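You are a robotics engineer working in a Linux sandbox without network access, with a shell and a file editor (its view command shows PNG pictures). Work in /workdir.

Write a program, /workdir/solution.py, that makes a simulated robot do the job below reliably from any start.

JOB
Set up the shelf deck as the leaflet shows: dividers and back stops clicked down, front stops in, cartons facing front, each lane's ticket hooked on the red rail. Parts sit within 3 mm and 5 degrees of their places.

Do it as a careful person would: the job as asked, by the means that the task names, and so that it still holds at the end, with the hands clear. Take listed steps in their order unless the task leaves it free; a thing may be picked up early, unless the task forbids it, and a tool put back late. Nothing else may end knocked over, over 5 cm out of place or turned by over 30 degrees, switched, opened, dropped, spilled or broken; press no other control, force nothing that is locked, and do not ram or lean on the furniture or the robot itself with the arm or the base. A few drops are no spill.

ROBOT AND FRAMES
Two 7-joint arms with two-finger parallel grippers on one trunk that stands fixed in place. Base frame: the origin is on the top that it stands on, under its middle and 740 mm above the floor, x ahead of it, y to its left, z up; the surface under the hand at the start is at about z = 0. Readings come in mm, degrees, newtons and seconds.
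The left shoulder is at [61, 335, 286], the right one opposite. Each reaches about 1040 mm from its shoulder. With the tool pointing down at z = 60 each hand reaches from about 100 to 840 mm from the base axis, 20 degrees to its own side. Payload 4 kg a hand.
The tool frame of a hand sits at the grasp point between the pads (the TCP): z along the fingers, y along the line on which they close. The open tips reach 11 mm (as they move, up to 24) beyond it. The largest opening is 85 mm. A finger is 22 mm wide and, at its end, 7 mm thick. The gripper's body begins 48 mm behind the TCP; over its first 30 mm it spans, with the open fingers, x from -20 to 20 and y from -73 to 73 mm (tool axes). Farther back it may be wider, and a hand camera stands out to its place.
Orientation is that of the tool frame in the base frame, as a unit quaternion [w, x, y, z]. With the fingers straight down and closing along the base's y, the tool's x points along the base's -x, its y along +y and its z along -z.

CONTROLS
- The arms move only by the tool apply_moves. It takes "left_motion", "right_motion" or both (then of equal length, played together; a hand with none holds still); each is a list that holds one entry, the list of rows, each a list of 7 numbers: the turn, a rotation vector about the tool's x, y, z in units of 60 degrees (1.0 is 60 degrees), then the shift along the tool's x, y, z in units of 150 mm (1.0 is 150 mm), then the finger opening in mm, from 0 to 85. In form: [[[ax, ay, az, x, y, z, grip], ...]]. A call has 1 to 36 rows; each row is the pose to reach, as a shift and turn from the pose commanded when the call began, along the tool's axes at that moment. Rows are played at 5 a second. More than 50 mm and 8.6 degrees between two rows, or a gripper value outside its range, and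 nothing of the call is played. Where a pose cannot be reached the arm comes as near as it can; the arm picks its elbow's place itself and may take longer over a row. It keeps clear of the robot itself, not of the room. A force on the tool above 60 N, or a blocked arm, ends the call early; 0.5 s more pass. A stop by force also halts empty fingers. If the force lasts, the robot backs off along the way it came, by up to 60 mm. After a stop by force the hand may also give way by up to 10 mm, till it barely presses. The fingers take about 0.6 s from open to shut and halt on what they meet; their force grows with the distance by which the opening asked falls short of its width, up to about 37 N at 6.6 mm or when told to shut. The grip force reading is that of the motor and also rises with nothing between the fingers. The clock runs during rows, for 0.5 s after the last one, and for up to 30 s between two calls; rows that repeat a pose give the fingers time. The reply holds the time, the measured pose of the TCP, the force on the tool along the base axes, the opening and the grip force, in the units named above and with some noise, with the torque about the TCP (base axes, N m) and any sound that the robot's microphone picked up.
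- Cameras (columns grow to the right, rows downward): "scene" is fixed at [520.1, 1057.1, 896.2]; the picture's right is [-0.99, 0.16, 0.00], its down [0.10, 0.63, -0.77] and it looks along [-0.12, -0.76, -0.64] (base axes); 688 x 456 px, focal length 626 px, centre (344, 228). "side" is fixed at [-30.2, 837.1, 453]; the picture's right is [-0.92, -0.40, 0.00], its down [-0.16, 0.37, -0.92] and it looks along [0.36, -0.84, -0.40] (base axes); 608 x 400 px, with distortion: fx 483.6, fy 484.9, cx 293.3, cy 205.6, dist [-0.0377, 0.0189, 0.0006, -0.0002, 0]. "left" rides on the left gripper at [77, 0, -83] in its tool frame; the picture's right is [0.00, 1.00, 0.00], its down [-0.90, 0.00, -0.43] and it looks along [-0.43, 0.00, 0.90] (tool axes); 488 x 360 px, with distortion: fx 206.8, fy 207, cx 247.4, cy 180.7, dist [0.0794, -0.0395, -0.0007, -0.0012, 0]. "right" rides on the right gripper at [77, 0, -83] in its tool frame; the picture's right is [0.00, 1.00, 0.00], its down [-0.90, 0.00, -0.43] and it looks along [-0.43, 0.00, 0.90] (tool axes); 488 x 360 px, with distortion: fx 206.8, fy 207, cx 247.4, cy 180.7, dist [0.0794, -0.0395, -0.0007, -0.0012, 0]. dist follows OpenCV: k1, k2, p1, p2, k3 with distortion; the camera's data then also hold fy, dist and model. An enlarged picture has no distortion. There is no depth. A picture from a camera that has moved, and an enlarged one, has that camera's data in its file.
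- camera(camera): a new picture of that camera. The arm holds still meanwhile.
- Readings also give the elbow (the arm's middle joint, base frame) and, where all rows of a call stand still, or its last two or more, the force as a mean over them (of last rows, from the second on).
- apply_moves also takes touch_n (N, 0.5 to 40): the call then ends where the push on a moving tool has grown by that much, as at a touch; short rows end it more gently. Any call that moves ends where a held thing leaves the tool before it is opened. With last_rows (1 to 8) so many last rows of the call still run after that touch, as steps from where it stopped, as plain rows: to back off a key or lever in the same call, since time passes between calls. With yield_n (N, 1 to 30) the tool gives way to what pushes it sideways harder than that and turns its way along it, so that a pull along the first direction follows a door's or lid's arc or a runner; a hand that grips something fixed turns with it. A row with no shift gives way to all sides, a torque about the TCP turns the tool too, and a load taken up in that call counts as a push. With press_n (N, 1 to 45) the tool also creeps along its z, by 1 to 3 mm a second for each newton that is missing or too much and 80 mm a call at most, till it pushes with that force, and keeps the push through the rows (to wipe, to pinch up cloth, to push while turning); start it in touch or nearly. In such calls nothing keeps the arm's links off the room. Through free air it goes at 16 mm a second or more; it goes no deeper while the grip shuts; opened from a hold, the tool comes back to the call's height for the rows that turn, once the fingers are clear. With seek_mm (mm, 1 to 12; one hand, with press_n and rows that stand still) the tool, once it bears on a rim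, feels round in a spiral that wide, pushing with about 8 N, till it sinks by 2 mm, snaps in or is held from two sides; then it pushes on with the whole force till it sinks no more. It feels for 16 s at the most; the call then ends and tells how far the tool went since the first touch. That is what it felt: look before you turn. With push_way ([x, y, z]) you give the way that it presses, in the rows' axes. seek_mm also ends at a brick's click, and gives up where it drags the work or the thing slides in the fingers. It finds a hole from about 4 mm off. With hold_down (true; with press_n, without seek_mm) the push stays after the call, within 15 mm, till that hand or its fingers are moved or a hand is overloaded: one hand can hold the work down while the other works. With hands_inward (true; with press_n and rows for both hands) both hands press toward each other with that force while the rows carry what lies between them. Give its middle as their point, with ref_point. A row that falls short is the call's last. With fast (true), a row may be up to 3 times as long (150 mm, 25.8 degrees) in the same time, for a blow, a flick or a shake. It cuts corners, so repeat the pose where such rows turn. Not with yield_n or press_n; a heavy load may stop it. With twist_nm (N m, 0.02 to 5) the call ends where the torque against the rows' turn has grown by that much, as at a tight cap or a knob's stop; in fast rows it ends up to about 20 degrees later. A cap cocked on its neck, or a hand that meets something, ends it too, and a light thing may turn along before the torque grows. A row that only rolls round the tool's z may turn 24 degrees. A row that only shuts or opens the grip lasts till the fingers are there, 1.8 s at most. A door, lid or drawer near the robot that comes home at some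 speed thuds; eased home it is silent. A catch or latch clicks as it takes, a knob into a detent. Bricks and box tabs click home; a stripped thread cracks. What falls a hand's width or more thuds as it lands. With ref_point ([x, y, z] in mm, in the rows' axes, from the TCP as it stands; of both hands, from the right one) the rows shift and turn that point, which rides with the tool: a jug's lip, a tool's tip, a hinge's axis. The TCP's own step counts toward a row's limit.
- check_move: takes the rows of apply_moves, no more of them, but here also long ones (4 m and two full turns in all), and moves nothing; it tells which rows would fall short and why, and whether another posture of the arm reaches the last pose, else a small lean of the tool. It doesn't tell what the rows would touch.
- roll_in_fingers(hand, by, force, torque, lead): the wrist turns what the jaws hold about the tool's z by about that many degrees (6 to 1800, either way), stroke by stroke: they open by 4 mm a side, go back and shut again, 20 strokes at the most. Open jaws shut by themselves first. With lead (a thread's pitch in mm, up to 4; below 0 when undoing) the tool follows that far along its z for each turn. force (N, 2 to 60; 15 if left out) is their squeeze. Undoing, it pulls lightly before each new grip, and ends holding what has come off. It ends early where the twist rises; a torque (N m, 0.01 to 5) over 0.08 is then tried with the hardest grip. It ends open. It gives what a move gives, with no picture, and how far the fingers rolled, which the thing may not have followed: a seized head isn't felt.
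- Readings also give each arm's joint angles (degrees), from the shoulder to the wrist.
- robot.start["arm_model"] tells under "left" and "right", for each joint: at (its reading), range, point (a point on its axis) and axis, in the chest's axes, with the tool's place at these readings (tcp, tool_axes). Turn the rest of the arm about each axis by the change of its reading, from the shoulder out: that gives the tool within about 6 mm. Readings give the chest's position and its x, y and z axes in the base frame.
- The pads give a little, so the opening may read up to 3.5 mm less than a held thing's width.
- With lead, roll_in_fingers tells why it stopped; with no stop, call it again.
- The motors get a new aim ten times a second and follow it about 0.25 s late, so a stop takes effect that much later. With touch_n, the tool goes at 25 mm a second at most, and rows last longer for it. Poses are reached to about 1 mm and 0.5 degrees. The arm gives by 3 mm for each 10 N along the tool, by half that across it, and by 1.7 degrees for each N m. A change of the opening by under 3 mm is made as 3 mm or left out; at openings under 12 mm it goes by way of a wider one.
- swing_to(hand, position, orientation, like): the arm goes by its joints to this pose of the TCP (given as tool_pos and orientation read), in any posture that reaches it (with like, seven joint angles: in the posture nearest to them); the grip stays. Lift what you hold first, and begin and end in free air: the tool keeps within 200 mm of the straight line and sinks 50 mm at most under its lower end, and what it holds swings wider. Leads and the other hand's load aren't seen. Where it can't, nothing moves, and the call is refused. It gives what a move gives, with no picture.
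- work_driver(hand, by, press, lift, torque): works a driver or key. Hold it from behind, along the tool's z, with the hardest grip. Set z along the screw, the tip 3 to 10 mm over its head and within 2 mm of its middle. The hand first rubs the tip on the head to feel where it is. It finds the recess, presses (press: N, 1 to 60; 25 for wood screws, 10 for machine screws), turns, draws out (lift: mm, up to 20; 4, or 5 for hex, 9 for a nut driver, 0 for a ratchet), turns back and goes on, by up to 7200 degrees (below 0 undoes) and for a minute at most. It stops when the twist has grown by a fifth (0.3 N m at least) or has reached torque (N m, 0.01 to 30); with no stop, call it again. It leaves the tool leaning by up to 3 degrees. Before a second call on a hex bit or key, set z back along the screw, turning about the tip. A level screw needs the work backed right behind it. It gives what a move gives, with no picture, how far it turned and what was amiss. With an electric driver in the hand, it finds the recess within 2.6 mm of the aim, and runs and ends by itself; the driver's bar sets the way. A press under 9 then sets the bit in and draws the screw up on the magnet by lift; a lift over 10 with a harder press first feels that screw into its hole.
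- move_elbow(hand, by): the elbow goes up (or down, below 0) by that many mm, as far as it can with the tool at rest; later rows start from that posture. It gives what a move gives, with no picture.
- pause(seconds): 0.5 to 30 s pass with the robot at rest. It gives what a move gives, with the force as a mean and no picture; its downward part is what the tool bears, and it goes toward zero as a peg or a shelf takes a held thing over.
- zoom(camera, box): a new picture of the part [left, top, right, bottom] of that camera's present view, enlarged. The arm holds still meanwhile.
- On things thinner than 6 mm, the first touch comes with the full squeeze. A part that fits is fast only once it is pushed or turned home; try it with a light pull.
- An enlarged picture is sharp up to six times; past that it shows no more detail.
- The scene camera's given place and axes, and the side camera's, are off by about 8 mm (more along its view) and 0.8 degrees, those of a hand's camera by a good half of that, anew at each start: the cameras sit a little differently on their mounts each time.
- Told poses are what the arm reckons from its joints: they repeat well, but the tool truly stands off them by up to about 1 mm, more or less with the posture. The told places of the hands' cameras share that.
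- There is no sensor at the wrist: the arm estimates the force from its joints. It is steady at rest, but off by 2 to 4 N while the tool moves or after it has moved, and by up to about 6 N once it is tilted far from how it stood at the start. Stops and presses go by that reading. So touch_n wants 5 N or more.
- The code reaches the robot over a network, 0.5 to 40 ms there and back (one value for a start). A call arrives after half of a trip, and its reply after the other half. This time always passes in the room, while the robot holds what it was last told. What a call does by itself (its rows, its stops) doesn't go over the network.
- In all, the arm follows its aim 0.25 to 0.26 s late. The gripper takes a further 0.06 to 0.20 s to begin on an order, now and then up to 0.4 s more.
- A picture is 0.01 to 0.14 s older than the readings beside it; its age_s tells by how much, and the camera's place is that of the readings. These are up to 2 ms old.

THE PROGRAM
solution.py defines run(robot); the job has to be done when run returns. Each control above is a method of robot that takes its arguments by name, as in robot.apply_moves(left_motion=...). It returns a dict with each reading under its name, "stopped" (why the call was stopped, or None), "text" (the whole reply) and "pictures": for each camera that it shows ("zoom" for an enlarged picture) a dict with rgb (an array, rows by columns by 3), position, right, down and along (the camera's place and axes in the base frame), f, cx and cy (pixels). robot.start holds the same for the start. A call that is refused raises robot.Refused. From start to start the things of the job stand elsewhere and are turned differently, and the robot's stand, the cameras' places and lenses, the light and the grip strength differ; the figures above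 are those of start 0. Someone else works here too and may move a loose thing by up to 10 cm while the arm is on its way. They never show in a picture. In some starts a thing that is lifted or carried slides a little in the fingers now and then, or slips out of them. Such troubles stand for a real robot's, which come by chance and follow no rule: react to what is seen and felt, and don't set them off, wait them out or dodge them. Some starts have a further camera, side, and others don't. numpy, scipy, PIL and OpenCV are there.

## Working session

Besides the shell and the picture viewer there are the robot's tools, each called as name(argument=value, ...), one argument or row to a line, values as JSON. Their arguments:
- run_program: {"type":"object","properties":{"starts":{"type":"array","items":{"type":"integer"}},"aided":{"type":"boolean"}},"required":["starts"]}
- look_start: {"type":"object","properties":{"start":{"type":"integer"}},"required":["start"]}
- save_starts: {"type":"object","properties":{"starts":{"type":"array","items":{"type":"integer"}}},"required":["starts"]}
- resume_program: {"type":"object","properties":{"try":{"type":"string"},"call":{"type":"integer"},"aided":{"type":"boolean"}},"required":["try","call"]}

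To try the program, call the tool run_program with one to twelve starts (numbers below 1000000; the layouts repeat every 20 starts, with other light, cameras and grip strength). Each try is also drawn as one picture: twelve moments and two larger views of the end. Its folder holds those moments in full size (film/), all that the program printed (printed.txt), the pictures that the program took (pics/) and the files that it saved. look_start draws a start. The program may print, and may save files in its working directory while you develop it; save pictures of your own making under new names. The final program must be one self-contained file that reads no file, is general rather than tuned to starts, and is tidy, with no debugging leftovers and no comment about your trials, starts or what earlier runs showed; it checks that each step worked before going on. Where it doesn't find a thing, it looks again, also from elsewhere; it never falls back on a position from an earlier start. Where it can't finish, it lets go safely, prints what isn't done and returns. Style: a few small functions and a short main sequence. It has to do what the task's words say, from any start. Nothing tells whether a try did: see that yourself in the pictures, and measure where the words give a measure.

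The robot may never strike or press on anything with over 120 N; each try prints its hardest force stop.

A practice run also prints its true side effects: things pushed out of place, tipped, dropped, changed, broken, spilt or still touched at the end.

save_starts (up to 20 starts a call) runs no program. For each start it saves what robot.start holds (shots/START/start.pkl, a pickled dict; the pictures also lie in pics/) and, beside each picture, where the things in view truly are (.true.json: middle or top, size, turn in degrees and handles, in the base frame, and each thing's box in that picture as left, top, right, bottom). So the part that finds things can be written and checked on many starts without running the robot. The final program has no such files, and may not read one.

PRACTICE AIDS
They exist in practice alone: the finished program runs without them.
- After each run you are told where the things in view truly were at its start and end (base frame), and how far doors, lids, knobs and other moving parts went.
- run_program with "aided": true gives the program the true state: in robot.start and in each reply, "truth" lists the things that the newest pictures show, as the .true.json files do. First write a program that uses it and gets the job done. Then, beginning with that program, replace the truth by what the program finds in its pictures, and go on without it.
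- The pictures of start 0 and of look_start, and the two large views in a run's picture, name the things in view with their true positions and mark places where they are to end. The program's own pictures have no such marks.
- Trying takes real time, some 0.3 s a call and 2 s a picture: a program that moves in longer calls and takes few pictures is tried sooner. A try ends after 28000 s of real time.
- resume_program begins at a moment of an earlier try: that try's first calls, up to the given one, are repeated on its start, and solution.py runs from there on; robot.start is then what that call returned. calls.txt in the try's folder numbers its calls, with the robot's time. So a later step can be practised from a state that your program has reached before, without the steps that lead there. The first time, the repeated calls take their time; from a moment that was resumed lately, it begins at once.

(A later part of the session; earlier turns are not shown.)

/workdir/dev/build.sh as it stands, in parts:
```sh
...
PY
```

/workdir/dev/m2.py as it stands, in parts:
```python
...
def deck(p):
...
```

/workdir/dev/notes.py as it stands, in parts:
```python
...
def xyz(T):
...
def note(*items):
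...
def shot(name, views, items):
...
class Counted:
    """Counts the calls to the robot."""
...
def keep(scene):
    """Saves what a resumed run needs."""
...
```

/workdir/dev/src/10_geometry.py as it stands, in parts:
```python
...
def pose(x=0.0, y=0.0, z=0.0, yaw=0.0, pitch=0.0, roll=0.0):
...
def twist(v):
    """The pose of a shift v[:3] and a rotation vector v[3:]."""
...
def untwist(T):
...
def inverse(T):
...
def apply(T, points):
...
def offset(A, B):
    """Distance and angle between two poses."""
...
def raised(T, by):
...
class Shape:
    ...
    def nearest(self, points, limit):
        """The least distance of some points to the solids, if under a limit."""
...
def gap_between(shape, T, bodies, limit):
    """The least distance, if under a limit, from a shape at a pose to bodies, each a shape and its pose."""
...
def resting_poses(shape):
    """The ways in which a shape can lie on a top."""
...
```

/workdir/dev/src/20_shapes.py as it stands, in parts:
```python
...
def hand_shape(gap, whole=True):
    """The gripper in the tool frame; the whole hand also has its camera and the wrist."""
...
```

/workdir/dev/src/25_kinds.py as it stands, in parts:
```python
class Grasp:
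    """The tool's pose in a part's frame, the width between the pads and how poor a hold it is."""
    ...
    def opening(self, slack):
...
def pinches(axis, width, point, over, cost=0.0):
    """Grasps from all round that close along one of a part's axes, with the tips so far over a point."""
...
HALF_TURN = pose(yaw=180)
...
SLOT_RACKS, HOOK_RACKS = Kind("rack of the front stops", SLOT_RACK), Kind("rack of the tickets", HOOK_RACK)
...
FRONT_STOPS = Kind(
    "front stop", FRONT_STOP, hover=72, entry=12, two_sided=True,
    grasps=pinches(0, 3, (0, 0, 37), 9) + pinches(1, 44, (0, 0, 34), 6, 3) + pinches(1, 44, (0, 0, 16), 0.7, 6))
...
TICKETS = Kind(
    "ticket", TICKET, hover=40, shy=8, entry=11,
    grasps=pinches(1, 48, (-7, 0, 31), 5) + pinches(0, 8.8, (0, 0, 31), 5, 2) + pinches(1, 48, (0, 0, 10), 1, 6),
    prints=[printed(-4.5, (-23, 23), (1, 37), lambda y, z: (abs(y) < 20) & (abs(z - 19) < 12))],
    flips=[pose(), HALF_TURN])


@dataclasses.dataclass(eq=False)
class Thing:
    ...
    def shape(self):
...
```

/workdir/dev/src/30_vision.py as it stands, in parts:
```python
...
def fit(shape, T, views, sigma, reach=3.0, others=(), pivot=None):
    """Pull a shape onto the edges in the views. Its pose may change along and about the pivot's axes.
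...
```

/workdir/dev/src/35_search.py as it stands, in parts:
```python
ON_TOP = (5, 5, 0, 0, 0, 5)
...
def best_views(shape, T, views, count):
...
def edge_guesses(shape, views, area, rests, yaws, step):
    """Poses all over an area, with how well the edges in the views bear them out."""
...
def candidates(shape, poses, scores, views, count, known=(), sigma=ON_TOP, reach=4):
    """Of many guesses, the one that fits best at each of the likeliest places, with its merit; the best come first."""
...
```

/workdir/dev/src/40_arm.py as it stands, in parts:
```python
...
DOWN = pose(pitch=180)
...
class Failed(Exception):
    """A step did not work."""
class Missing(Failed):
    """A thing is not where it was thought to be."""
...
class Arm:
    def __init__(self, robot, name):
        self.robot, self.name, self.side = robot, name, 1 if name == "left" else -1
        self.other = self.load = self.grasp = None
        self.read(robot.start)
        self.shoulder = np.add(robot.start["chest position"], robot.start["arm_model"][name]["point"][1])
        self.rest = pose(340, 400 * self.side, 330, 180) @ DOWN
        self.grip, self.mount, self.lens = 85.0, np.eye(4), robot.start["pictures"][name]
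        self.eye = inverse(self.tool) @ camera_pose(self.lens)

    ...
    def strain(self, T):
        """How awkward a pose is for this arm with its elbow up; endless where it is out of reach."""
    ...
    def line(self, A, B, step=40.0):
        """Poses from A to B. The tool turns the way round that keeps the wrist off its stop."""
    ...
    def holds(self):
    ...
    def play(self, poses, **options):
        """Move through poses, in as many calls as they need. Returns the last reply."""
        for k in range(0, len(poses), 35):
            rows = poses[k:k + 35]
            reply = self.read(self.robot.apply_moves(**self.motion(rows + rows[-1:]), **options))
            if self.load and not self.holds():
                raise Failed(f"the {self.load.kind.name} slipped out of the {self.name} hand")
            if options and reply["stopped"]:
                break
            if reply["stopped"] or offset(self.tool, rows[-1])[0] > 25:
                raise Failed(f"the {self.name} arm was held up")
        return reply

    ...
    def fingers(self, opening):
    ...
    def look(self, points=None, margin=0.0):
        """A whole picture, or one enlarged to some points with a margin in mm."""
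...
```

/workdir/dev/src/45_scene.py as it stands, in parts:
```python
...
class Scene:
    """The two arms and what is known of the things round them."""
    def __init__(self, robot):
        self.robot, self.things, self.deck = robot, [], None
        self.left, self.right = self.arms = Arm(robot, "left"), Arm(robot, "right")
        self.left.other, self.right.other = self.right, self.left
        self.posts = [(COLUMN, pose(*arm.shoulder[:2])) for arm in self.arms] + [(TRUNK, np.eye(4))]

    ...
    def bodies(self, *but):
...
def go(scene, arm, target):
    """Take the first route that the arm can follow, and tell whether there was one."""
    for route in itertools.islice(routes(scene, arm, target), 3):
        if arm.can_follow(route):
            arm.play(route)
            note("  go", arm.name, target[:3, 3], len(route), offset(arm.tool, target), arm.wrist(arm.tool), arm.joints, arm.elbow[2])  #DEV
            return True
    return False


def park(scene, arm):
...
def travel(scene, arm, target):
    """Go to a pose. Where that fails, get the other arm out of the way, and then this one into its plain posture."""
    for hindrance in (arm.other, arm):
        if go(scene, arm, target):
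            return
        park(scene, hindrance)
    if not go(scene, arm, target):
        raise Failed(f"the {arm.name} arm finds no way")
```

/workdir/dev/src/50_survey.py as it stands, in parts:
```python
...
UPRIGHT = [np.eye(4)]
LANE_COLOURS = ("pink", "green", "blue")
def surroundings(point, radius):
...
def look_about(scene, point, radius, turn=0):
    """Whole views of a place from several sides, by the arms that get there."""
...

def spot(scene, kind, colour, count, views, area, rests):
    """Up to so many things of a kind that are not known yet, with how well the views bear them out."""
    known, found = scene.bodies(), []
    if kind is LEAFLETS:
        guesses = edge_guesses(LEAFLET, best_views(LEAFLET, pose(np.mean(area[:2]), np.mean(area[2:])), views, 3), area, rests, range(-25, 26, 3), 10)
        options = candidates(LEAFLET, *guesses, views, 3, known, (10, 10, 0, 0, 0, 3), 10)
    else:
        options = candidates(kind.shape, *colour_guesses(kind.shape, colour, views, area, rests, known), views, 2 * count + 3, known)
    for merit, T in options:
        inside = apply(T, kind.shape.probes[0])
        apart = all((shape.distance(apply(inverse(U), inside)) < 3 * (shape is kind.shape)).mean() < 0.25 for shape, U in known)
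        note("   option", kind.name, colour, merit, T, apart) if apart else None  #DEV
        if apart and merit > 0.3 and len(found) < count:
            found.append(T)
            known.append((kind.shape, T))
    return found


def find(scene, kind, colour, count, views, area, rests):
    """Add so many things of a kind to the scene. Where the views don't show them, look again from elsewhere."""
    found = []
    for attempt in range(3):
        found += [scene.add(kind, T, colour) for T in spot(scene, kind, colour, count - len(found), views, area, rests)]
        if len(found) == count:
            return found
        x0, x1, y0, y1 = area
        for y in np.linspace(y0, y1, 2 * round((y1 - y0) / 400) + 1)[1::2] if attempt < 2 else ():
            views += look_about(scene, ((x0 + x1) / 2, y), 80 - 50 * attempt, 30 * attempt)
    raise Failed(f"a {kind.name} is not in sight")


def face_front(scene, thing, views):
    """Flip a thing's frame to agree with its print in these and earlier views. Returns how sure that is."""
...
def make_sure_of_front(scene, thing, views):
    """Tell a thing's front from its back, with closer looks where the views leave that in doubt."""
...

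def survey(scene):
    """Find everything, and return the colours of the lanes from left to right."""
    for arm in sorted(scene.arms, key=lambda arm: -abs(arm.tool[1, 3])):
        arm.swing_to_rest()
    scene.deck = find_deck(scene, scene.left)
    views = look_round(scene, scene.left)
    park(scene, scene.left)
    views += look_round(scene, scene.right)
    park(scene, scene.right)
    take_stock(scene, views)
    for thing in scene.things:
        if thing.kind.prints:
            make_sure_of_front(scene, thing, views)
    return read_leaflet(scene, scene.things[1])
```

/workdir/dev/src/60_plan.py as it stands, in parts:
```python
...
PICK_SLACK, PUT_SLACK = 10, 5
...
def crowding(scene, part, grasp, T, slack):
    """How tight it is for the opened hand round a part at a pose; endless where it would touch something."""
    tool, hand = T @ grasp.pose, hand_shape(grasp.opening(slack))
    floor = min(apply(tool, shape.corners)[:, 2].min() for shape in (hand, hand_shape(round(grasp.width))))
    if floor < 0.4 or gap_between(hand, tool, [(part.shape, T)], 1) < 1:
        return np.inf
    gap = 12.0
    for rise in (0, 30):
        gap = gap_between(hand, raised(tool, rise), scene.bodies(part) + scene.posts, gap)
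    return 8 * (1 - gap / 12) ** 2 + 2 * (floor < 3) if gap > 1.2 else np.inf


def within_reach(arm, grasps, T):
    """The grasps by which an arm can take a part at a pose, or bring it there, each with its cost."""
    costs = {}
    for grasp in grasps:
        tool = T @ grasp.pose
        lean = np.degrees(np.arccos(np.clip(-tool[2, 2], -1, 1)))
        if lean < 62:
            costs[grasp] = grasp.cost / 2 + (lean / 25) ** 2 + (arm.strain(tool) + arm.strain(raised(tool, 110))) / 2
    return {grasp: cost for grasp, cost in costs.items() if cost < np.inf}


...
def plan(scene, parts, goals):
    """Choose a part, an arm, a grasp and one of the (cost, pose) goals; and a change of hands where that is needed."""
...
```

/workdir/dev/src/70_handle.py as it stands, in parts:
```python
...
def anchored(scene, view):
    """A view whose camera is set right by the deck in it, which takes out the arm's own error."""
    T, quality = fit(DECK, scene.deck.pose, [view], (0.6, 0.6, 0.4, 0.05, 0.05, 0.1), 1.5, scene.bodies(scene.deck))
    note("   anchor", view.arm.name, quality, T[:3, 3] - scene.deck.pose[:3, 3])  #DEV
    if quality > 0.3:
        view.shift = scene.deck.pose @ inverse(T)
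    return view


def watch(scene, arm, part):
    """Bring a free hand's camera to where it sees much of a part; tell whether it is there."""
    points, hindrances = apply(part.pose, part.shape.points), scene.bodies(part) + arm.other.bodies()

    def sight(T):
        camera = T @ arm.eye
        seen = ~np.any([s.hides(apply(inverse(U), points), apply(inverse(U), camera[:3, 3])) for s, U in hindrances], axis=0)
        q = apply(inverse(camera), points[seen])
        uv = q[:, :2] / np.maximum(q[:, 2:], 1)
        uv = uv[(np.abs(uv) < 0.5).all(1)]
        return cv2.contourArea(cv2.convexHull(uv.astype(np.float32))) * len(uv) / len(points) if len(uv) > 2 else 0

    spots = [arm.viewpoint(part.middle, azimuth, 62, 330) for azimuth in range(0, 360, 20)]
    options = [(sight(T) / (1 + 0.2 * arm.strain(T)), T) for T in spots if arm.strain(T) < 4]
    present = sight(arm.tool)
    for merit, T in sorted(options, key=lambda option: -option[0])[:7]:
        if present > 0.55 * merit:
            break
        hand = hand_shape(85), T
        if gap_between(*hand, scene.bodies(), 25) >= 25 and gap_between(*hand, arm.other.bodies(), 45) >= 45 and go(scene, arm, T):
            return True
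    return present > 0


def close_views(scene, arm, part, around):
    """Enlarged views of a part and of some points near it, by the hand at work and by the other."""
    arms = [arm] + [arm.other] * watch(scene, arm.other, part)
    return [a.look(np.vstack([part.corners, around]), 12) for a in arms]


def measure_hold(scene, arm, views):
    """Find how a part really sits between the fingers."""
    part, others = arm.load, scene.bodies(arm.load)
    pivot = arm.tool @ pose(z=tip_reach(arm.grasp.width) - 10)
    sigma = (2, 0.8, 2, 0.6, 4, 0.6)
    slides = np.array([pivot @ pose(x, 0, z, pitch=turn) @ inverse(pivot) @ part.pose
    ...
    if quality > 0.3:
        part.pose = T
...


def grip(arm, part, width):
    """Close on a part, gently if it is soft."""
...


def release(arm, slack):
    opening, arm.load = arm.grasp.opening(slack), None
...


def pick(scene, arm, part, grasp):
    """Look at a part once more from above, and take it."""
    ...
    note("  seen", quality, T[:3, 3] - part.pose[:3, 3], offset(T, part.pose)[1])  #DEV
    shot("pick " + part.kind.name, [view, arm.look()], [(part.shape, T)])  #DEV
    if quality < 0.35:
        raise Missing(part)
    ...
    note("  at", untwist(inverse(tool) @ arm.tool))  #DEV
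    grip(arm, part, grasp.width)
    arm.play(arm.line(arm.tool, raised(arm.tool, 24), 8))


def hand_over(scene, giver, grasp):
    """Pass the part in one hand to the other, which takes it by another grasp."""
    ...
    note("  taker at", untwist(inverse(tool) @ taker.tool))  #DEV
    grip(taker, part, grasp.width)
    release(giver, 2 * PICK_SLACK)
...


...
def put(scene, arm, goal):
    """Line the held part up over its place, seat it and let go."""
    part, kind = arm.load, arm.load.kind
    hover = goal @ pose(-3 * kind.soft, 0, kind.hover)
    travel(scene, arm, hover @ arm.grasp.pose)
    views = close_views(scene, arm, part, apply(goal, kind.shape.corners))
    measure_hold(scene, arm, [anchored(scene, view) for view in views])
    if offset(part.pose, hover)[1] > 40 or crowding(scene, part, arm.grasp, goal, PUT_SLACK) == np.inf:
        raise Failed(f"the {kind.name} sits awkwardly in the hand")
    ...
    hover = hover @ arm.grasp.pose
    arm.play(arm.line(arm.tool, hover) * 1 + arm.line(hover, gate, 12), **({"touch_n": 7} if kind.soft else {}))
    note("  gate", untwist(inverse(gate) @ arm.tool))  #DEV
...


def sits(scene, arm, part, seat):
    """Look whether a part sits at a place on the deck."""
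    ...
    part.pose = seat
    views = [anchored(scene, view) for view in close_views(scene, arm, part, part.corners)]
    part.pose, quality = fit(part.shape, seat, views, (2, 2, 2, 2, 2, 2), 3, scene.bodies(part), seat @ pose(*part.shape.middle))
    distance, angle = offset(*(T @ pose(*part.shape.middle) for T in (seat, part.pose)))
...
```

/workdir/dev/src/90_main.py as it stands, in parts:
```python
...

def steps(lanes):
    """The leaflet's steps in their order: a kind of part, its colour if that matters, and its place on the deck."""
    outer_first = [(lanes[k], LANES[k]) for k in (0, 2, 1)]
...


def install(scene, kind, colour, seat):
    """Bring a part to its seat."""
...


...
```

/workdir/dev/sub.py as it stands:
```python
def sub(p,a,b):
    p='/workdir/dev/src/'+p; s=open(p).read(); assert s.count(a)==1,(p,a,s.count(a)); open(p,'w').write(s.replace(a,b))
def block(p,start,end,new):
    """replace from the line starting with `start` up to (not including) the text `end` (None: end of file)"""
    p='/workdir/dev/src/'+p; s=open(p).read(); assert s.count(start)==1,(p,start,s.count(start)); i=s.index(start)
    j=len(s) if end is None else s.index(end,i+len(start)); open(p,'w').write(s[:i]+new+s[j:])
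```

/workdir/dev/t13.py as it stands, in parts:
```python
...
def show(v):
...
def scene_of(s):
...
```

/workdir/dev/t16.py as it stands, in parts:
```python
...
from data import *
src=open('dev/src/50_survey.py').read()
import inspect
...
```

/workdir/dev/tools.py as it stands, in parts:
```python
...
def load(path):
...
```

```bash
cd /workdir && python3 - <<'E'
import sys; sys.path.insert(0,'/workdir/dev')
from sub import *
# arm
sub('40_arm.py','''                raise Failed(f"the {self.load.kind.name} slipped out of the {self.name} hand")
''','''                fallen, self.load = self.load, None
                note("  SLIPPED", self.tool, self.gap, self.squeeze)  #DEV
                raise Missing(fallen)
''')
sub('40_arm.py','''        self.other = self.load = self.grasp = None
''','''        self.other = self.load = self.grasp = None
        self.mishaps = []           # tool poses at which something went wrong
''')
sub('45_scene.py','self.robot, self.things, self.deck = robot, [], None','self.robot, self.things, self.lost, self.deck = robot, [], [], None')
sub('45_scene.py','''    if not go(scene, arm, target):
        raise''','''    if not go(scene, arm, target):
        arm.mishaps.append(target)
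        raise''')
sub('60_plan.py','''(arm.strain(tool) + arm.strain(raised(tool, 110))) / 2
''','''(arm.strain(tool) + arm.strain(raised(tool, 110))) / 2
            costs[grasp] += 8 * sum(np.linalg.norm((T - tool)[:2, 3]) < 40 and offset(T, tool)[1] < 25 for T in arm.mishaps)
''')
# survey: relocation
sub('50_survey.py','''def survey(scene):''','''def follow_rack(scene, rack, riders, views):
    """If a rack is no longer where it was, find it, and with it the parts that ride on it."""
    if fit(rack.shape, rack.pose, best_views(rack.shape, rack.pose, views, 3), ON_TOP, 3, scene.bodies(rack, *riders))[1] < 0.4:
        others = [t for t in scene.things if t is not rack and t not in riders]
        for T in spot(rack.kind, rack.colour, 1, views, surroundings(rack.middle, 130), UPRIGHT, [(t.shape, t.pose) for t in others]):
            shift = min((T, T @ HALF_TURN), key=lambda U: offset(U, rack.pose)[1]) @ inverse(rack.pose)
            for thing in riders + [rack]:
                thing.pose = shift @ thing.pose


def find_again(scene, thing):
    """Find a thing that was moved or has fallen."""
    views = look_about(scene, thing.middle, 80)
    rests = resting_poses(thing.shape)
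    for rack in [t for t in scene.things if t.kind is RACKS.get(thing.kind) and t.shape.nearest(apply(inverse(t.pose), thing.corners), 10) < 10]:
        follow_rack(scene, rack, [t for t in scene.things + [thing] if t.kind is thing.kind and t.seat is None], views)
        rests.append(pose(z=thing.pose[2, 3]))
    found, = find(scene, thing.kind, thing.colour, 1, views, surroundings(thing.middle, 160), rests)
    note("FOUND AGAIN", found.kind.name, found.pose)  #DEV
    shot("found " + found.kind.name, views[:3], [(found.shape, found.pose)])  #DEV
    if found.kind.prints:
        make_sure_of_front(scene, found, views)


def survey(scene):''')
sub('50_survey.py','''def spot(scene, kind, colour, count, views, area, rests):
    """Up to so many things of a kind that are not known yet, with how well the views bear them out."""
    known, found = scene.bodies(), []
''','''def spot(kind, colour, count, views, area, rests, known):
    """The poses of up to so many things of a kind, other than the known ones."""
    found = []
''')
sub('50_survey.py','spot(scene, kind, colour, count - len(found), views, area, rests)]','spot(kind, colour, count - len(found), views, area, rests, scene.bodies())]')
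sub('50_survey.py','''    else:
        options = candidates(kind.shape, *colour''','''    elif kind is FRONT_STOPS:
        guesses = edge_guesses(kind.shape, views[-4:], area, rests, range(0, 360, 10), 4)
        options = candidates(kind.shape, *guesses, views, 8, known)
    else:
        options = candidates(kind.shape, *colour''')
sub('25_kinds.py','''    flips=[pose(), HALF_TURN])
''','''    flips=[pose(), HALF_TURN])
RACKS = {FRONT_STOPS: SLOT_RACKS, TICKETS: HOOK_RACKS}
''')
# handling
sub('70_handle.py','for azimuth in range(0, 360, 20)]','for azimuth in -arm.side * np.arange(80, 150, 20)]')
sub('70_handle.py','''sees much of a part; tell whether it is there."""''','''sees much of a part."""''')
sub('70_handle.py','''key=lambda option: -option[0])[:7]:''','''key=lambda option: -option[0]):''')
sub('70_handle.py','''            return True
    return present > 0
''','''            break
''')
block('70_handle.py','def close_views','def measure_hold','''def close_views(scene, points):
    """Enlarged views of some points near the deck, by the hands that face them."""
    rays = {arm: apply(inverse(arm.tool @ arm.eye), points.mean(0)) for arm in scene.arms}
    return [anchored(scene, arm.look(points, 12)) for arm, (x, y, z) in rays.items() if np.hypot(x, y) < z]


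''')
sub('70_handle.py','sigma = (2, 0.8, 2, 0.6, 4, 0.6)','sigma = (3, 0.7, 3, 0.4, 5, 0.3)')
sub('70_handle.py','''    if quality > 0.3:
        part.pose = T
    if part.kind.prints:
        face_front(scene, part, views, 0.2)
''','''    if quality > 0.3:
        part.pose = T
    if part.kind.prints:
        face_front(scene, part, views)
''')
block('70_handle.py','def grip(','def release(','''def grip(arm, part, grasp):
    """Close on a part, gently if it is soft. The pads bring it into line with themselves."""
    arm.fingers(grasp.width - 2.5 if part.kind.soft else 0)
    if not arm.holds():
        arm.play([arm.tool] * 2)
    note("  grip", arm.gap, arm.squeeze, arm.force)  #DEV
    if not arm.holds() or abs(arm.gap - grasp.width) > 3.5:
        arm.fingers(min(85, max(arm.gap, grasp.width) + PICK_SLACK))
        arm.mishaps.append(arm.tool)
        raise Missing(part)
    error = untwist(inverse(part.pose @ grasp.pose) @ arm.tool) * [1, 0, 1, 0, 1, 0]
    arm.load, arm.grasp = part, Grasp(grasp.pose @ twist(error), grasp.width)


''')
sub('70_handle.py','grip(arm, part, grasp.width)','grip(arm, part, grasp)')
sub('70_handle.py','grip(taker, part, grasp.width)','grip(taker, part, grasp)')
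sub('70_handle.py','''    hover = goal @ pose(-3 * kind.soft, 0, kind.hover)
''','''    hover = goal @ pose(-kind.shy, 0, kind.hover)
''')
sub('70_handle.py','''    views = close_views(scene, arm, part, apply(goal, kind.shape.corners))
    measure_hold(scene, arm, [anchored(scene, view) for view in views])
''','''    watch(scene, arm.other, part)
    measure_hold(scene, arm, close_views(scene, np.vstack([part.corners, apply(goal, part.shape.corners)])))
''')
sub('70_handle.py','arm.line(arm.tool, hover) * 1 +','arm.line(arm.tool, hover) +')
sub('70_handle.py','''    views = [anchored(scene, view) for view in close_views(scene, arm, part, part.corners)]
''','''    views = close_views(scene, part.corners)
''')
sub('70_handle.py','''    shot("pick " + part.kind.name, [view, arm.look()], [(part.shape, T)])  #DEV
''','''    shot("pick " + part.kind.name, [view], [(part.shape, T)])  #DEV
''')
block('90_main.py','def install(',None,'''def bring(scene, kind, colour, seat):
    """One try at bringing a part to its seat, from the hand that holds it or from where it stands."""
    parts = [t for t in scene.things if t.kind is kind and t.seat is None and colour in (None, t.colour)]
    goals = [(0, seat)] + kind.two_sided * [(0, seat @ HALF_TURN)] + kind.soft * [(6, raised(seat, 13))]
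    part, arm, grasp, final_grasp, goal = plan(scene, parts, goals)
    if not arm.load:
        pick(scene, arm, part, grasp)
    if final_grasp is not grasp:
        hand_over(scene, arm, final_grasp)
        arm = arm.other
    put(scene, arm, goal)
    if not sits(scene, arm, part, raised(goal, seat[2, 3] - goal[2, 3])):
        raise Failed(f"the {kind.name} does not sit right")
    part.seat = part.pose


def install(scene, kind, colour, seat):
    """Bring a part to its seat, starting over from wherever it is when something goes wrong."""
    for attempts_left in reversed(range(ATTEMPTS)):
        try:
            while scene.lost:
                find_again(scene, scene.lost[0])
                scene.lost.pop(0)
            return bring(scene, kind, colour, seat)
        except Failed as trouble:
            note("TROUBLE", trouble)  #DEV
            if isinstance(trouble, Missing):
                scene.things.remove(trouble.thing)
                scene.lost.append(trouble.thing)
            if not attempts_left:
                raise


def run(robot):
    robot = Counted(robot)  #DEV
    scene = Scene(robot)
    try:
        scene.lanes = survey(scene)
        for kind, colour, place in steps(scene.lanes):
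            if any(t.seat is not None and t.kind is kind and np.linalg.norm(t.seat[:3, 3] - (scene.deck.pose @ place)[:3, 3]) < 9 for t in scene.things): continue  #DEV
            keep(scene)  #DEV
            install(scene, kind, colour, scene.deck.pose @ place)
    except Failed as trouble:
        note("FAILED", trouble)  #DEV
        print("Not done:", trouble)
        return
    for arm in scene.arms:
        park(scene, arm)
''')
sub('90_main.py','''
def steps(''','''
ATTEMPTS = 7


def steps(''')
E
sed -n 420,426p runs/012_start0/calls.txt | cut -c1-150; grep -n "c422\|c421" runs/012_start0/log.txt | cut -c1-100
```

```text
420 551.0 s apply_moves
421 551.0 s zoom
422 551.0 s zoom
423 551.6 s check_move
424 553.3 s apply_moves
425 553.3 s zoom
426 553.3 s camera
260: 627 c422 551.0    anchor right 1.00 [0.06 0.00 0.01]
261: 627 c422 551.0    anchor left 1.00 [0.24 -0.05 0.08]
262: 627 c422 551.0   sits 0.86 [1.08 -0.38 -0.34 -0.38 -0.13 0.71] 1.02 0.81
263: 628 c422 551.0 plan carton green [430.8 -123.3 -0.00 -7.2 0.00 0.00] right total 13.2 w 56 pick
```

```bash
cd /workdir && python3 dev/resume.py 012_start0 422
```

```text
1441 lines
```

resume_program(
  try="012_start0",
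  call=422,
)

```text
start 0: the program ran to its end; ended at 600 s after 37 calls; force stops 0; side effects: si ticket0 is still touched; picture: runs/013_start0/film.png
truly, at the start (base frame, mm): front stop middle [304.0, -169.0, 28.0], turned -76.0 degrees; serum carton middle [538.0, -181.0, 50.0], turned -91.0 degrees; serum carton middle [613.0, -150.0, 50.0], turned -68.0 degrees; price ticket middle [199.0, -210.0, 39.0], turned -103.0 degrees; front stop middle [323.0, -244.0, 28.0], turned -76.0 degrees; serum carton middle [431.0, -123.0, 50.0], turned -97.0 degrees; serum carton middle [561.0, -275.0, 50.0], turned -96.0 degrees; price ticket middle [181.0, -286.0, 39.0], turned -103.0 degrees; front stop middle [343.0, -320.0, 28.0], turned -76.0 degrees; serum carton middle [415.0, -251.0, 50.0], turned -73.0 degrees; serum carton middle [498.0, -48.0, 50.0], turned -72.0 degrees; price ticket middle [217.0, -134.0, 39.0], turned -103.0 degrees; lane divider middle [229.0, 238.0, 29.0], turned -106.0 degrees; lane divider middle [223.0, 304.0, 29.0], turned -94.0 degrees; lane divider middle [310.0, 345.0, 29.0], turned -90.0 degrees; lane divider middle [267.0, 406.0, 29.0], turned -107.0 degrees
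truly, at the end (base frame, mm): front stop middle [291.0, 134.0, 45.0], turned -90.0 degrees; serum carton middle [347.0, 134.0, 84.0], turned -90.0 degrees; serum carton middle [311.0, 134.0, 84.0], turned -89.0 degrees; price ticket middle [259.0, 135.0, 84.0], turned -90.0 degrees; front stop middle [291.0, 7.0, 45.0], turned -91.0 degrees; serum carton middle [312.0, 71.0, 84.0], turned -90.0 degrees; serum carton middle [348.0, 70.0, 84.0], turned -90.0 degrees; front stop middle [291.0, 70.0, 45.0], turned 90.0 degrees; serum carton middle [312.0, 6.0, 84.0], turned -90.0 degrees; serum carton middle [347.0, 7.0, 84.0], turned -91.0 degrees; lane divider middle [353.0, 38.0, 63.0], turned -90.0 degrees; lane divider middle [353.0, -26.0, 63.0], turned -90.0 degrees; lane divider middle [353.0, 166.0, 63.0], turned -90.0 degrees; lane divider middle [353.0, 102.0, 63.0], turned -90.0 degrees; back stop middle [386.0, 70.0, 71.0], turned -90.0 degrees; back stop middle [386.0, 134.0, 71.0], turned -90.0 degrees
Not done: there is no way to bring the ticket to its place
```

```bash
cd /workdir && cut -c1-200 runs/013_start0/log.txt; python3 dev/mont.py view/a.png 1 runs/013_start0/s*ticket.jpg
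```

```text
 537 c423   0.0 plan carton green [430.8 -123.3 -0.00 -7.2 0.00 0.00] right total 13.2 w 56 pick [430.8 -123.3 107.6 172.8 0.00 0.00] put [311.1 69.9 154.6 -180.0 0.02 0.03]  crowd 0.00 5.2
 539 c425 554.2   go right [430.8 -123.3 171.2] 5 [1.42 0.35] [53.7 -36.9] [22.4 24.8 -8.9 102.3 4.7 53.4 -40.9] 668.1
 539 c426 554.2   seen 0.99 [-0.06 -0.09 0.01] 0.30
 541 c428 557.3   at [-0.28 -0.33 0.43 -0.08 0.05 0.07]
 542 c429 558.6   grip 55.5 6.8 [-1.30 -1.30 0.80]
 549 c432 563.4   go right [307.6 70.0 260.2] 14 [0.59 0.18] [72.1 -58.3] [47.9 25.4 -15.4 83.8 6.8 71.9 -64.2] 667.1
 551 c434 564.9   go left [277.3 247.7 335.6] 4 [0.95 0.17] [82.6 64.0] [-2.10 -13.1 20.7 123.3 -31.6 79.1 -69.1] 695.8
 551 c435 564.9    anchor left 1.00 [0.55 0.03 0.07]
 552 c436 564.9    anchor right 1.00 [0.48 -0.01 -0.06]
 552 c436 564.9   hold [[0.83 [-0.46 0.13 -0.84 -0.17 -0.05 -0.12]] [0.83 [-0.46 0.13 -0.84 -0.17 -0.05 -0.12]]]
 552 c436 564.9    print carton green [307.7 69.7 153.4 0.00 0.08 -0.28] 0 [0.53 0.11 -0.32 -0.64]
 558 c437 569.1   gate [-0.18 -0.06 0.72 -0.25 -0.10 0.04]
 561 c438 571.8   touch -1.12 [0.35 0.96] [-0.50 -1.20 -0.20]
 566 c442 575.5    anchor left 0.76 [0.47 0.01 0.01]
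 567 c443 575.5    anchor right 0.00 [0.00 0.00 0.00]
 567 c443 575.5   sits 0.96 [0.87 0.60 0.74 -0.11 -0.10 0.50] 1.28 0.52
 567 c443 575.5 plan ticket pink [200.0 -210.5 20.0 -14.0 0.00 0.00] left total 9.5 w 48 pick [193.2 -208.8 67.1 166.0 0.00 0.00] put [261.8 133.9 71.1 -180.0 0.02 0.03]  crowd 2.02 6.1
 570 c445 579.2   go right [340.0 -400.0 330.0] 13 [2.69 0.00] [78.0 13.1] [0.40 -3.4 13.9 105.3 0.80 78.0 13.3] 706.1
 571 c446 579.9   parked right [0.40 -3.1 14.0 105.2 0.80 77.7 13.3]
 575 c448 585.2   go left [193.2 -208.8 174.0] 23 [2.65 0.38] [66.8 62.0] [57.8 44.2 -35.4 73.5 25.3 69.7 -79.7] 590.0
 576 c449 585.2   seen 0.99 [-0.44 0.28 -0.03] 0.97
 579 c451 588.5   at [0.19 0.50 -0.18 -0.33 0.17 0.04]
 581 c452 590.0   grip 48.1 36.4 [0.60 -1.70 1.60]
 590 c455 596.0   go left [254.0 133.9 111.4] 19 [1.63 0.17] [30.9 47.1] [19.1 18.6 -32.3 132.9 19.2 32.4 -66.5] 685.9
 595 c457 600.0   go right [290.8 -42.4 216.5] 16 [0.73 0.12] [46.6 -63.8] [16.9 10.4 -5.9 127.8 -51.5 46.0 -64.4] 700.0
 596 c458 600.0    anchor left 0.00 [0.00 0.00 0.00]
 596 c459 600.0    anchor right 1.00 [-0.23 -0.02 0.01]
 597 c459 600.0   hold [[0.88 [0.19 -0.02 -1.33 0.04 -0.68 -0.06]] [0.85 [0.63 0.21 -2.14 0.05 -1.35 -0.05]]]
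 597 c459 600.0    print ticket pink [259.5 134.8 66.0 0.18 0.51 0.04] 0 [0.35 0.14]
 597 c459 600.0 TROUBLE the ticket sits awkwardly in the hand
 597 c459 600.0 TROUBLE there is no way to bring the ticket to its place
 597 c459 600.0 TROUBLE there is no way to bring the ticket to its place
 597 c459 600.0 TROUBLE there is no way to bring the ticket to its place
 597 c459 600.0 TROUBLE there is no way to bring the ticket to its place
 597 c459 600.0 TROUBLE there is no way to bring the ticket to its place
 597 c459 600.0 TROUBLE there is no way to bring the ticket to its place
 597 c459 600.0 FAILED there is no way to bring the ticket to its place
```

View /workdir/view/a.png

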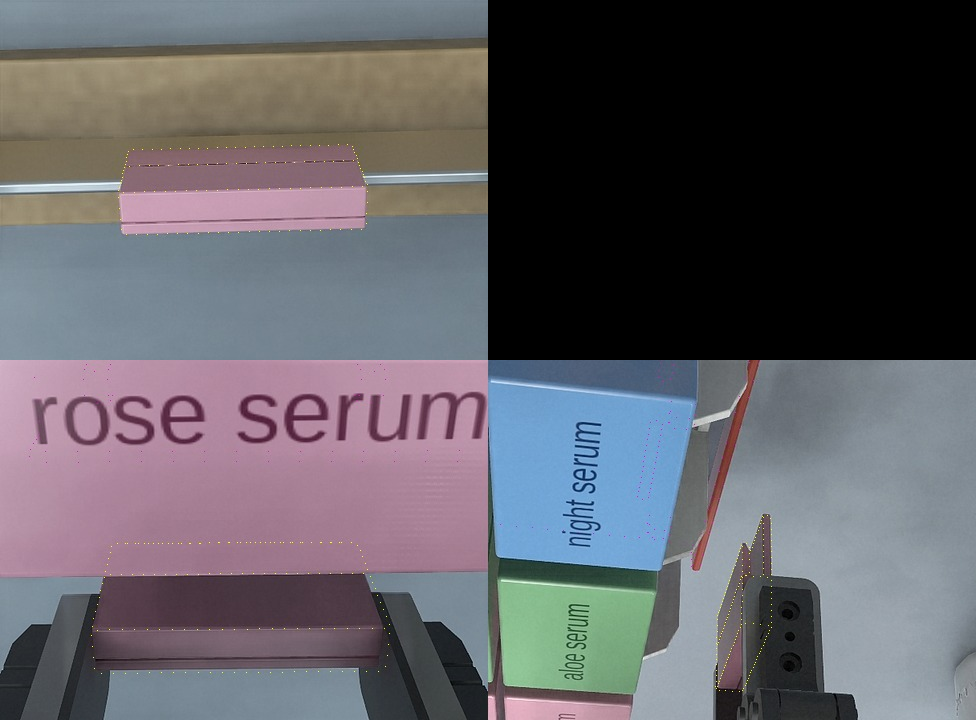

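```bash
cd /workdir && cat > dev/t19.py <<'E'
import sys; sys.path.insert(0,'dev')
from t13 import *
sc=scene_of(int(sys.argv[1]))
S=steps(LANE_COLOURS); n=int(sys.argv[2])
for kind,colour,place in S[:n]:
    part=[t for t in sc.things if t.kind is kind and t.seat is None and colour in (None, t.colour)][0]; part.pose=part.seat=sc.deck.pose@place
kind,colour,place=S[n]; part=[t for t in sc.things if t.kind is kind and t.seat is None and colour in (None, t.colour)][0]
rows=[]
for gc,seat in [(0,sc.deck.pose@place)]+kind.soft*[(6,raised(sc.deck.pose@place,13))]:
  for arm in sc.arms:
    a,b=within_reach(arm,kind.grasps,part.pose),within_reach(arm,kind.grasps,seat)
    for g in b:
        c2=crowding(sc,part,g,seat,PUT_SLACK)
        if c2<np.inf:
            c1=crowding(sc,part,g,part.pose,PICK_SLACK) if g in a else np.inf
            gap=min(gap_between(hand_shape(g.opening(PUT_SLACK)),raised(seat@g.pose,r),sc.bodies(part)+sc.posts,30) for r in (0,30))
            rows.append((gc+a.get(g,np.inf)+b[g]+c1+c2,arm.name,gc,g.width,xyz(inverse(seat)@seat@g.pose@DOWN),a.get(g,np.inf),b[g],c1,c2,'gap',gap))
for r in sorted(rows,key=lambda r:r[0])[:int(sys.argv[3])]: print(show(r))
E
python3 dev/t19.py 0 16 10; python3 dev/t19.py 0 15 8;  python3 dev/t19.py 0 13 5
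```

```text
[8.7 left 0 48 [-7.0 -0.0 47 180 0.0 0.0] 1.1 0.2 2.0 5.4 gap 2.2]
[9.8 left 0 48 [-9.8 -0.0 47 180 10 0.0] 1.3 1.8 2.0 4.7 gap 2.8]
[11 left 0 48 [-9.8 -0.0 47 -0.0 -10 0.0] 1.6 2.3 2.0 4.7 gap 2.8]
[11 left 0 48 [-7.0 -0.0 47 0.0 -0.0 -0.0] 2.0 2.1 2.0 5.4 gap 2.2]
[inf right 0 48 [-21 -0.0 39 -0.0 -60 0.0] inf 6.1 inf 3.5 gap 4.0]
[inf right 0 48 [-21 -0.0 39 180 60 0.0] inf 9.1 inf 3.5 gap 4.0]
[inf right 0 48 [-19 -0.0 41 -0.0 -50 0.0] inf 4.3 inf 3.8 gap 3.7]
[inf right 0 48 [-19 -0.0 41 180 50 0.0] inf 6.7 inf 3.8 gap 3.7]
[inf right 0 48 [-17 -0.0 43 -0.0 -40 0.0] inf 2.9 inf 4.6 gap 2.9]
[inf right 0 48 [-17 -0.0 43 180 40 0.0] inf 4.4 inf 4.6 gap 2.9]
[13 right 6 56 [0.0 0.0 108 180 0.0 0.0] 1.0 1.0 0.0 5.4 gap 2.1]
[14 left 6 56 [0.0 0.0 108 180 0.0 0.0] 1.3 1.0 0.0 5.4 gap 2.1]
[14 right 6 34 [0.0 0.0 111 -90 -0.0 0.0] 1.0 1.0 0.0 6.0 gap 1.6]
[14 left 6 34 [0.0 0.0 111 90 0.0 0.0] 1.3 1.0 0.0 6.0 gap 1.6]
[17 right 6 56 [0.0 0.0 108 0.0 -0.0 -0.0] 3.5 2.1 0.0 5.4 gap 2.1]
[17 left 6 56 [0.0 0.0 108 0.0 -0.0 -0.0] 3.2 2.8 0.0 5.4 gap 2.1]
[18 left 6 34 [0.0 0.0 111 -90 -0.0 0.0] 3.1 3.0 0.0 6.0 gap 1.6]
[18 right 6 34 [0.0 0.0 111 90 0.0 0.0] 2.4 3.9 0.0 6.0 gap 1.6]
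[3.2 right 0 56 [-2.0 -0.0 101 180 10 0.0] 0.2 0.5 0.4 2.2 gap 5.8]
[4.2 right 0 56 [-3.1 -0.0 107 180 10 0.0] 1.2 1.5 0.1 1.4 gap 6.9]
[4.7 right 0 56 [-4.0 -0.0 101 180 20 0.0] 0.8 1.0 0.0 3.0 gap 4.7]
[4.9 right 0 56 [-0.0 -0.0 102 180 0.0 0.0] 0.0 0.3 3.4 1.1 gap 7.5]
[5.1 right 0 56 [-6.0 -0.0 107 180 20 0.0] 1.7 2.0 0.0 1.4 gap 7.0]
```

```bash
cd /workdir && python3 - <<'E'
import sys; sys.path.insert(0,'/workdir/dev')
from sub import *
sub('25_kinds.py','grasps=pinches(1, 48, (-7, 0, 31), 5) + pinches(0, 8.8','grasps=pinches(1, 48, (-9, 0, 33), 5) + pinches(1, 48, (-5, 0, 35), 4, 1) + pinches(0, 8.8')
sub('60_plan.py','return 8 * (1 - gap / 12) ** 2 + 2 * (floor < 3) if gap > 1.2 else np.inf','return 8 * (1 - gap / 12) ** 2 + 5 * max(0, 3 - gap) + 2 * (floor < 3) if gap > 0.3 else np.inf')
sub('90_main.py','raised(seat, 13)','raised(seat, 14)')
E
sed -i 's/raised(seat, 13)/raised(seat, 14)/; s/place,13)/place,14)/' dev/t13.py dev/t19.py; python3 dev/t19.py 0 16 10;  python3 dev/t19.py 0 18 6
```

```text
[5.9 left 0 48 [-9.0 -0.0 49 180 0.0 0.0] 1.1 0.2 0.9 3.7 gap 3.9]
[7.2 left 0 48 [-12 -0.0 49 180 10 0.0] 1.3 1.8 0.9 3.2 gap 4.4]
[8.0 left 0 48 [-12 -0.0 49 -0.0 -10 0.0] 1.6 2.2 0.9 3.2 gap 4.4]
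[8.6 left 0 48 [-9.0 -0.0 49 0.0 -0.0 -0.0] 1.9 2.1 0.9 3.7 gap 3.9]
[16 left 0 48 [-5.0 -0.0 52 180 0.0 0.0] 1.6 0.7 0.1 14 gap 1.5]
[19 left 0 48 [-5.0 -0.0 52 0.0 -0.0 -0.0] 2.5 2.6 0.1 14 gap 1.5]
[20 left 0 48 [-8.0 -0.0 52 180 10 0.0] 1.8 2.1 0.1 16 gap 1.1]
[21 left 0 48 [-8.0 -0.0 52 -0.0 -10 0.0] 2.2 2.6 0.1 16 gap 1.1]
[24 left 0 48 [-6.2 -0.0 49 180 -10 0.0] 1.3 0.2 1.9 21 gap 0.3]
[28 left 0 48 [-6.2 -0.0 49 -0.0 10 -0.0] 2.6 3.1 1.9 21 gap 0.3]
[7.3 left 0 48 [-9.0 -0.0 49 180 0.0 0.0] 2.7 0.0 0.9 3.7 gap 3.9]
[17 left 0 48 [-5.0 -0.0 52 180 0.0 0.0] 3.3 0.5 0.1 14 gap 1.5]
[26 left 0 48 [-6.2 -0.0 49 180 -10 0.0] 3.4 0.2 2.0 21 gap 0.3]
[31 left 0 48 [-6.2 -0.0 49 -0.0 10 -0.0] 4.4 2.5 3.2 21 gap 0.3]
[inf left 0 48 [-23 -0.0 41 -0.0 -60 0.0] 8.1 6.1 inf 2.2 gap 5.7]
[inf left 0 48 [-21 -0.0 43 -0.0 -50 0.0] 6.4 4.6 inf 2.7 gap 5.0]
```

```bash
cd /workdir && python3 - <<'E'
import sys; sys.path.insert(0,'/workdir/dev')
from sub import *
sub('25_kinds.py',' + pinches(1, 48, (-5, 0, 35), 4, 1)','')
E
ls runs/013_start0/*.pkl; sed -n 441,446p runs/013_start0/calls.txt; python3 dev/resume.py 013_start0 443
```

```text
runs/013_start0/state423.pkl
runs/013_start0/state443.pkl
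441 575.5 s apply_moves
442 575.5 s zoom
443 575.6 s zoom
444 575.9 s check_move
445 579.2 s apply_moves
446 579.9 s swing_to
1441 lines
```

resume_program(
  try="013_start0",
  call=443,
)

```text
start 0: the program ran to its end; ended at 678 s after 79 calls; force stops 0; side effects: none; picture: runs/014_start0/film.png
truly, at the start (base frame, mm): front stop middle [304.0, -169.0, 28.0], turned -76.0 degrees; serum carton middle [538.0, -181.0, 50.0], turned -91.0 degrees; serum carton middle [613.0, -150.0, 50.0], turned -68.0 degrees; price ticket middle [199.0, -210.0, 39.0], turned -103.0 degrees; front stop middle [323.0, -244.0, 28.0], turned -76.0 degrees; serum carton middle [431.0, -123.0, 50.0], turned -97.0 degrees; serum carton middle [561.0, -275.0, 50.0], turned -96.0 degrees; price ticket middle [181.0, -286.0, 39.0], turned -103.0 degrees; front stop middle [343.0, -320.0, 28.0], turned -76.0 degrees; serum carton middle [415.0, -251.0, 50.0], turned -73.0 degrees; serum carton middle [498.0, -48.0, 50.0], turned -72.0 degrees; price ticket middle [217.0, -134.0, 39.0], turned -103.0 degrees; lane divider middle [229.0, 238.0, 29.0], turned -106.0 degrees; lane divider middle [223.0, 304.0, 29.0], turned -94.0 degrees; lane divider middle [310.0, 345.0, 29.0], turned -90.0 degrees; lane divider middle [267.0, 406.0, 29.0], turned -107.0 degrees
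truly, at the end (base frame, mm): front stop middle [291.0, 134.0, 45.0], turned -90.0 degrees; serum carton middle [347.0, 134.0, 84.0], turned -90.0 degrees; serum carton middle [311.0, 134.0, 84.0], turned -89.0 degrees; price ticket middle [268.0, 134.0, 43.0], turned -90.0 degrees; front stop middle [291.0, 7.0, 45.0], turned -91.0 degrees; serum carton middle [312.0, 71.0, 84.0], turned -90.0 degrees; serum carton middle [348.0, 70.0, 84.0], turned -90.0 degrees; price ticket middle [269.0, 70.0, 43.0], turned -90.0 degrees; front stop middle [291.0, 70.0, 45.0], turned 90.0 degrees; serum carton middle [312.0, 6.0, 84.0], turned -90.0 degrees; serum carton middle [347.0, 7.0, 84.0], turned -91.0 degrees; price ticket middle [269.0, 5.0, 43.0], turned -90.0 degrees; lane divider middle [353.0, 38.0, 63.0], turned -90.0 degrees; lane divider middle [353.0, -26.0, 63.0], turned -90.0 degrees; lane divider middle [353.0, 166.0, 63.0], turned -90.0 degrees; lane divider middle [353.0, 102.0, 63.0], turned -90.0 degrees
```

```bash
cd /workdir && cut -c1-170 runs/014_start0/log.txt | grep -v "  go "; python3 dev/mont.py view/a.png 1 runs/014_start0/s*sitsticket.jpg
```

```text
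  33 c444   0.0 plan ticket pink [200.0 -210.5 20.0 -14.0 0.00 0.00] left total 6.7 w 48 pick [191.2 -208.3 69.1 166.0 0.00 0.00] put [259.8 133.9 73.1 -180.0 0.02 0.03] 
  37 c447 581.0   parked right [0.50 -3.1 13.9 105.2 0.90 77.7 13.1]
  43 c450 586.3   seen 0.99 [-0.67 0.23 -0.02] 0.67
  46 c452 589.7   at [-0.06 -0.00 0.52 0.09 -0.22 -0.03]
  48 c453 591.2   grip 48.1 36.2 [-1.00 -0.80 0.80]
  63 c459 601.1    anchor left 0.00 [0.00 0.00 0.00]
  64 c460 601.1    anchor right 0.97 [-0.08 -0.01 0.00]
  64 c460 601.1   hold [[0.83 [0.50 -0.08 -0.46 0.01 -0.12 -0.06]] [0.57 [1.16 -0.01 -2.27 0.02 -4.1 0.01]]]
  64 c460 601.1    print ticket pink [260.3 134.1 63.0 -0.05 -0.20 -0.22] 0 [0.35 0.17]
  67 c461 603.2   gate [0.28 -0.01 -0.62 0.39 -0.16 -0.02]
  71 c462 605.3   touch 0.47 [0.24 -0.24] [-0.90 -0.90 1.50]
  76 c466 609.8    anchor left 0.00 [0.00 0.00 0.00]
  76 c467 609.8    anchor right 0.86 [-0.09 -0.00 0.01]
  76 c467 609.8   sits 0.92 [-0.35 0.23 -0.30 -0.07 0.51 0.15] 0.44 0.53
  76 c467 609.8 plan ticket blue [217.1 -134.6 20.0 -13.9 0.00 0.00] left total 4.4 w 48 pick [205.6 -131.8 68.9 166.1 10.0 0.00] put [257.1 5.9 72.9 -180.0 10.0 0.03]  c
  81 c470 614.8   parked right [-1.20 -2.80 12.4 104.9 0.70 77.9 13.3]
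  83 c473 616.9   seen 0.95 [0.33 0.34 -0.01] 0.74
  86 c475 620.4   at [0.51 0.12 -0.54 0.23 0.00 0.07]
  88 c476 621.9   grip 48.1 36.8 [0.40 0.80 1.60]
 101 c482 630.3    anchor left 1.00 [0.05 0.00 -0.01]
 101 c483 630.3    anchor right 0.88 [0.17 0.14 0.01]
 102 c483 630.3   hold [[0.96 [-0.42 -0.18 -0.50 -0.03 -0.11 0.01]] [0.96 [-0.42 -0.18 -0.50 -0.03 -0.11 0.01]]]
 102 c483 630.3    print ticket blue [260.0 5.7 63.3 -0.16 0.25 -0.36] 0 [0.35 -0.12]
 105 c484 632.4   gate [-0.15 -0.02 -0.24 0.11 -0.04 0.06]
 110 c485 634.3   touch 0.55 [0.08 -0.76] [-1.20 0.90 2.00]
 115 c489 638.8    anchor left 1.00 [0.03 0.00 -0.00]
 116 c490 638.8    anchor right 0.95 [0.16 0.13 0.01]
 116 c490 638.8   sits 0.96 [0.63 -0.75 -0.26 -0.22 -0.37 -0.11] 0.89 0.44
 116 c490 638.8 plan ticket green [182.2 -286.5 20.0 -12.7 0.00 0.00] left total 8.2 w 48 pick [173.4 -284.5 69.1 167.3 0.00 0.00] put [259.9 69.9 73.1 -180.0 0.02 0.03] 
 116 c491 638.8    check: left hand would fall short: row 11, 12, 13, 14 (row 11: the arm would meet the other arm; short by 38.0 mm and 2.0 degrees; no clear posture rea
 117 c492 638.8    check: left hand would fall short: row 13, 14, 15, 16, 17, 18, 19, 20 (row 13: the arm would meet the other arm; short by 10.0 mm and 0.0 degrees; no c
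 117 c493 638.8    check: left hand would fall short: row 11, 12, 13, 14 (row 11: the arm would meet the other arm; short by 16.0 mm and 1.0 degrees; no clear posture rea
 121 c496 643.3   parked right [-2.40 -3.2 11.3 105.3 0.60 77.6 13.6]
 123 c499 645.7   seen 1.00 [-0.01 0.50 -0.02] 0.25
 126 c501 649.0   at [0.62 0.61 -0.08 -0.00 0.00 0.28]
 128 c502 650.3   grip 48.1 36.1 [-0.70 0.20 2.10]
 144 c508 660.4    anchor left 0.00 [0.00 0.00 0.00]
 144 c509 660.4    anchor right 1.00 [-0.09 -0.00 0.01]
 145 c509 660.4   hold [[0.95 [-0.19 -0.05 -0.38 0.01 -0.16 -0.07]] [0.96 [-0.14 -0.01 -0.89 0.01 -0.29 -0.07]]]
 145 c509 660.4    print ticket green [259.4 70.0 62.4 -0.16 0.15 -0.11] 0 [0.35 0.19]
 148 c510 662.5   gate [0.38 -0.38 0.10 -0.07 -0.17 -0.49]
 151 c511 664.3   touch 0.57 [0.44 -0.20] [-0.20 0.00 1.60]
 157 c515 668.8    anchor left 0.00 [0.00 0.00 0.00]
 157 c516 668.8    anchor right 0.00 [0.00 0.00 0.00]
 157 c516 668.8   sits 0.74 [0.07 0.36 -0.44 -0.14 0.51 -0.83] 0.64 0.98
 161 c519 673.4   parked left [-7.5 -2.70 6.4 104.9 0.20 77.8 14.0]
 165 c522 678.1   parked right [-3.2 -2.70 10.6 105.0 0.50 77.8 13.6]
```

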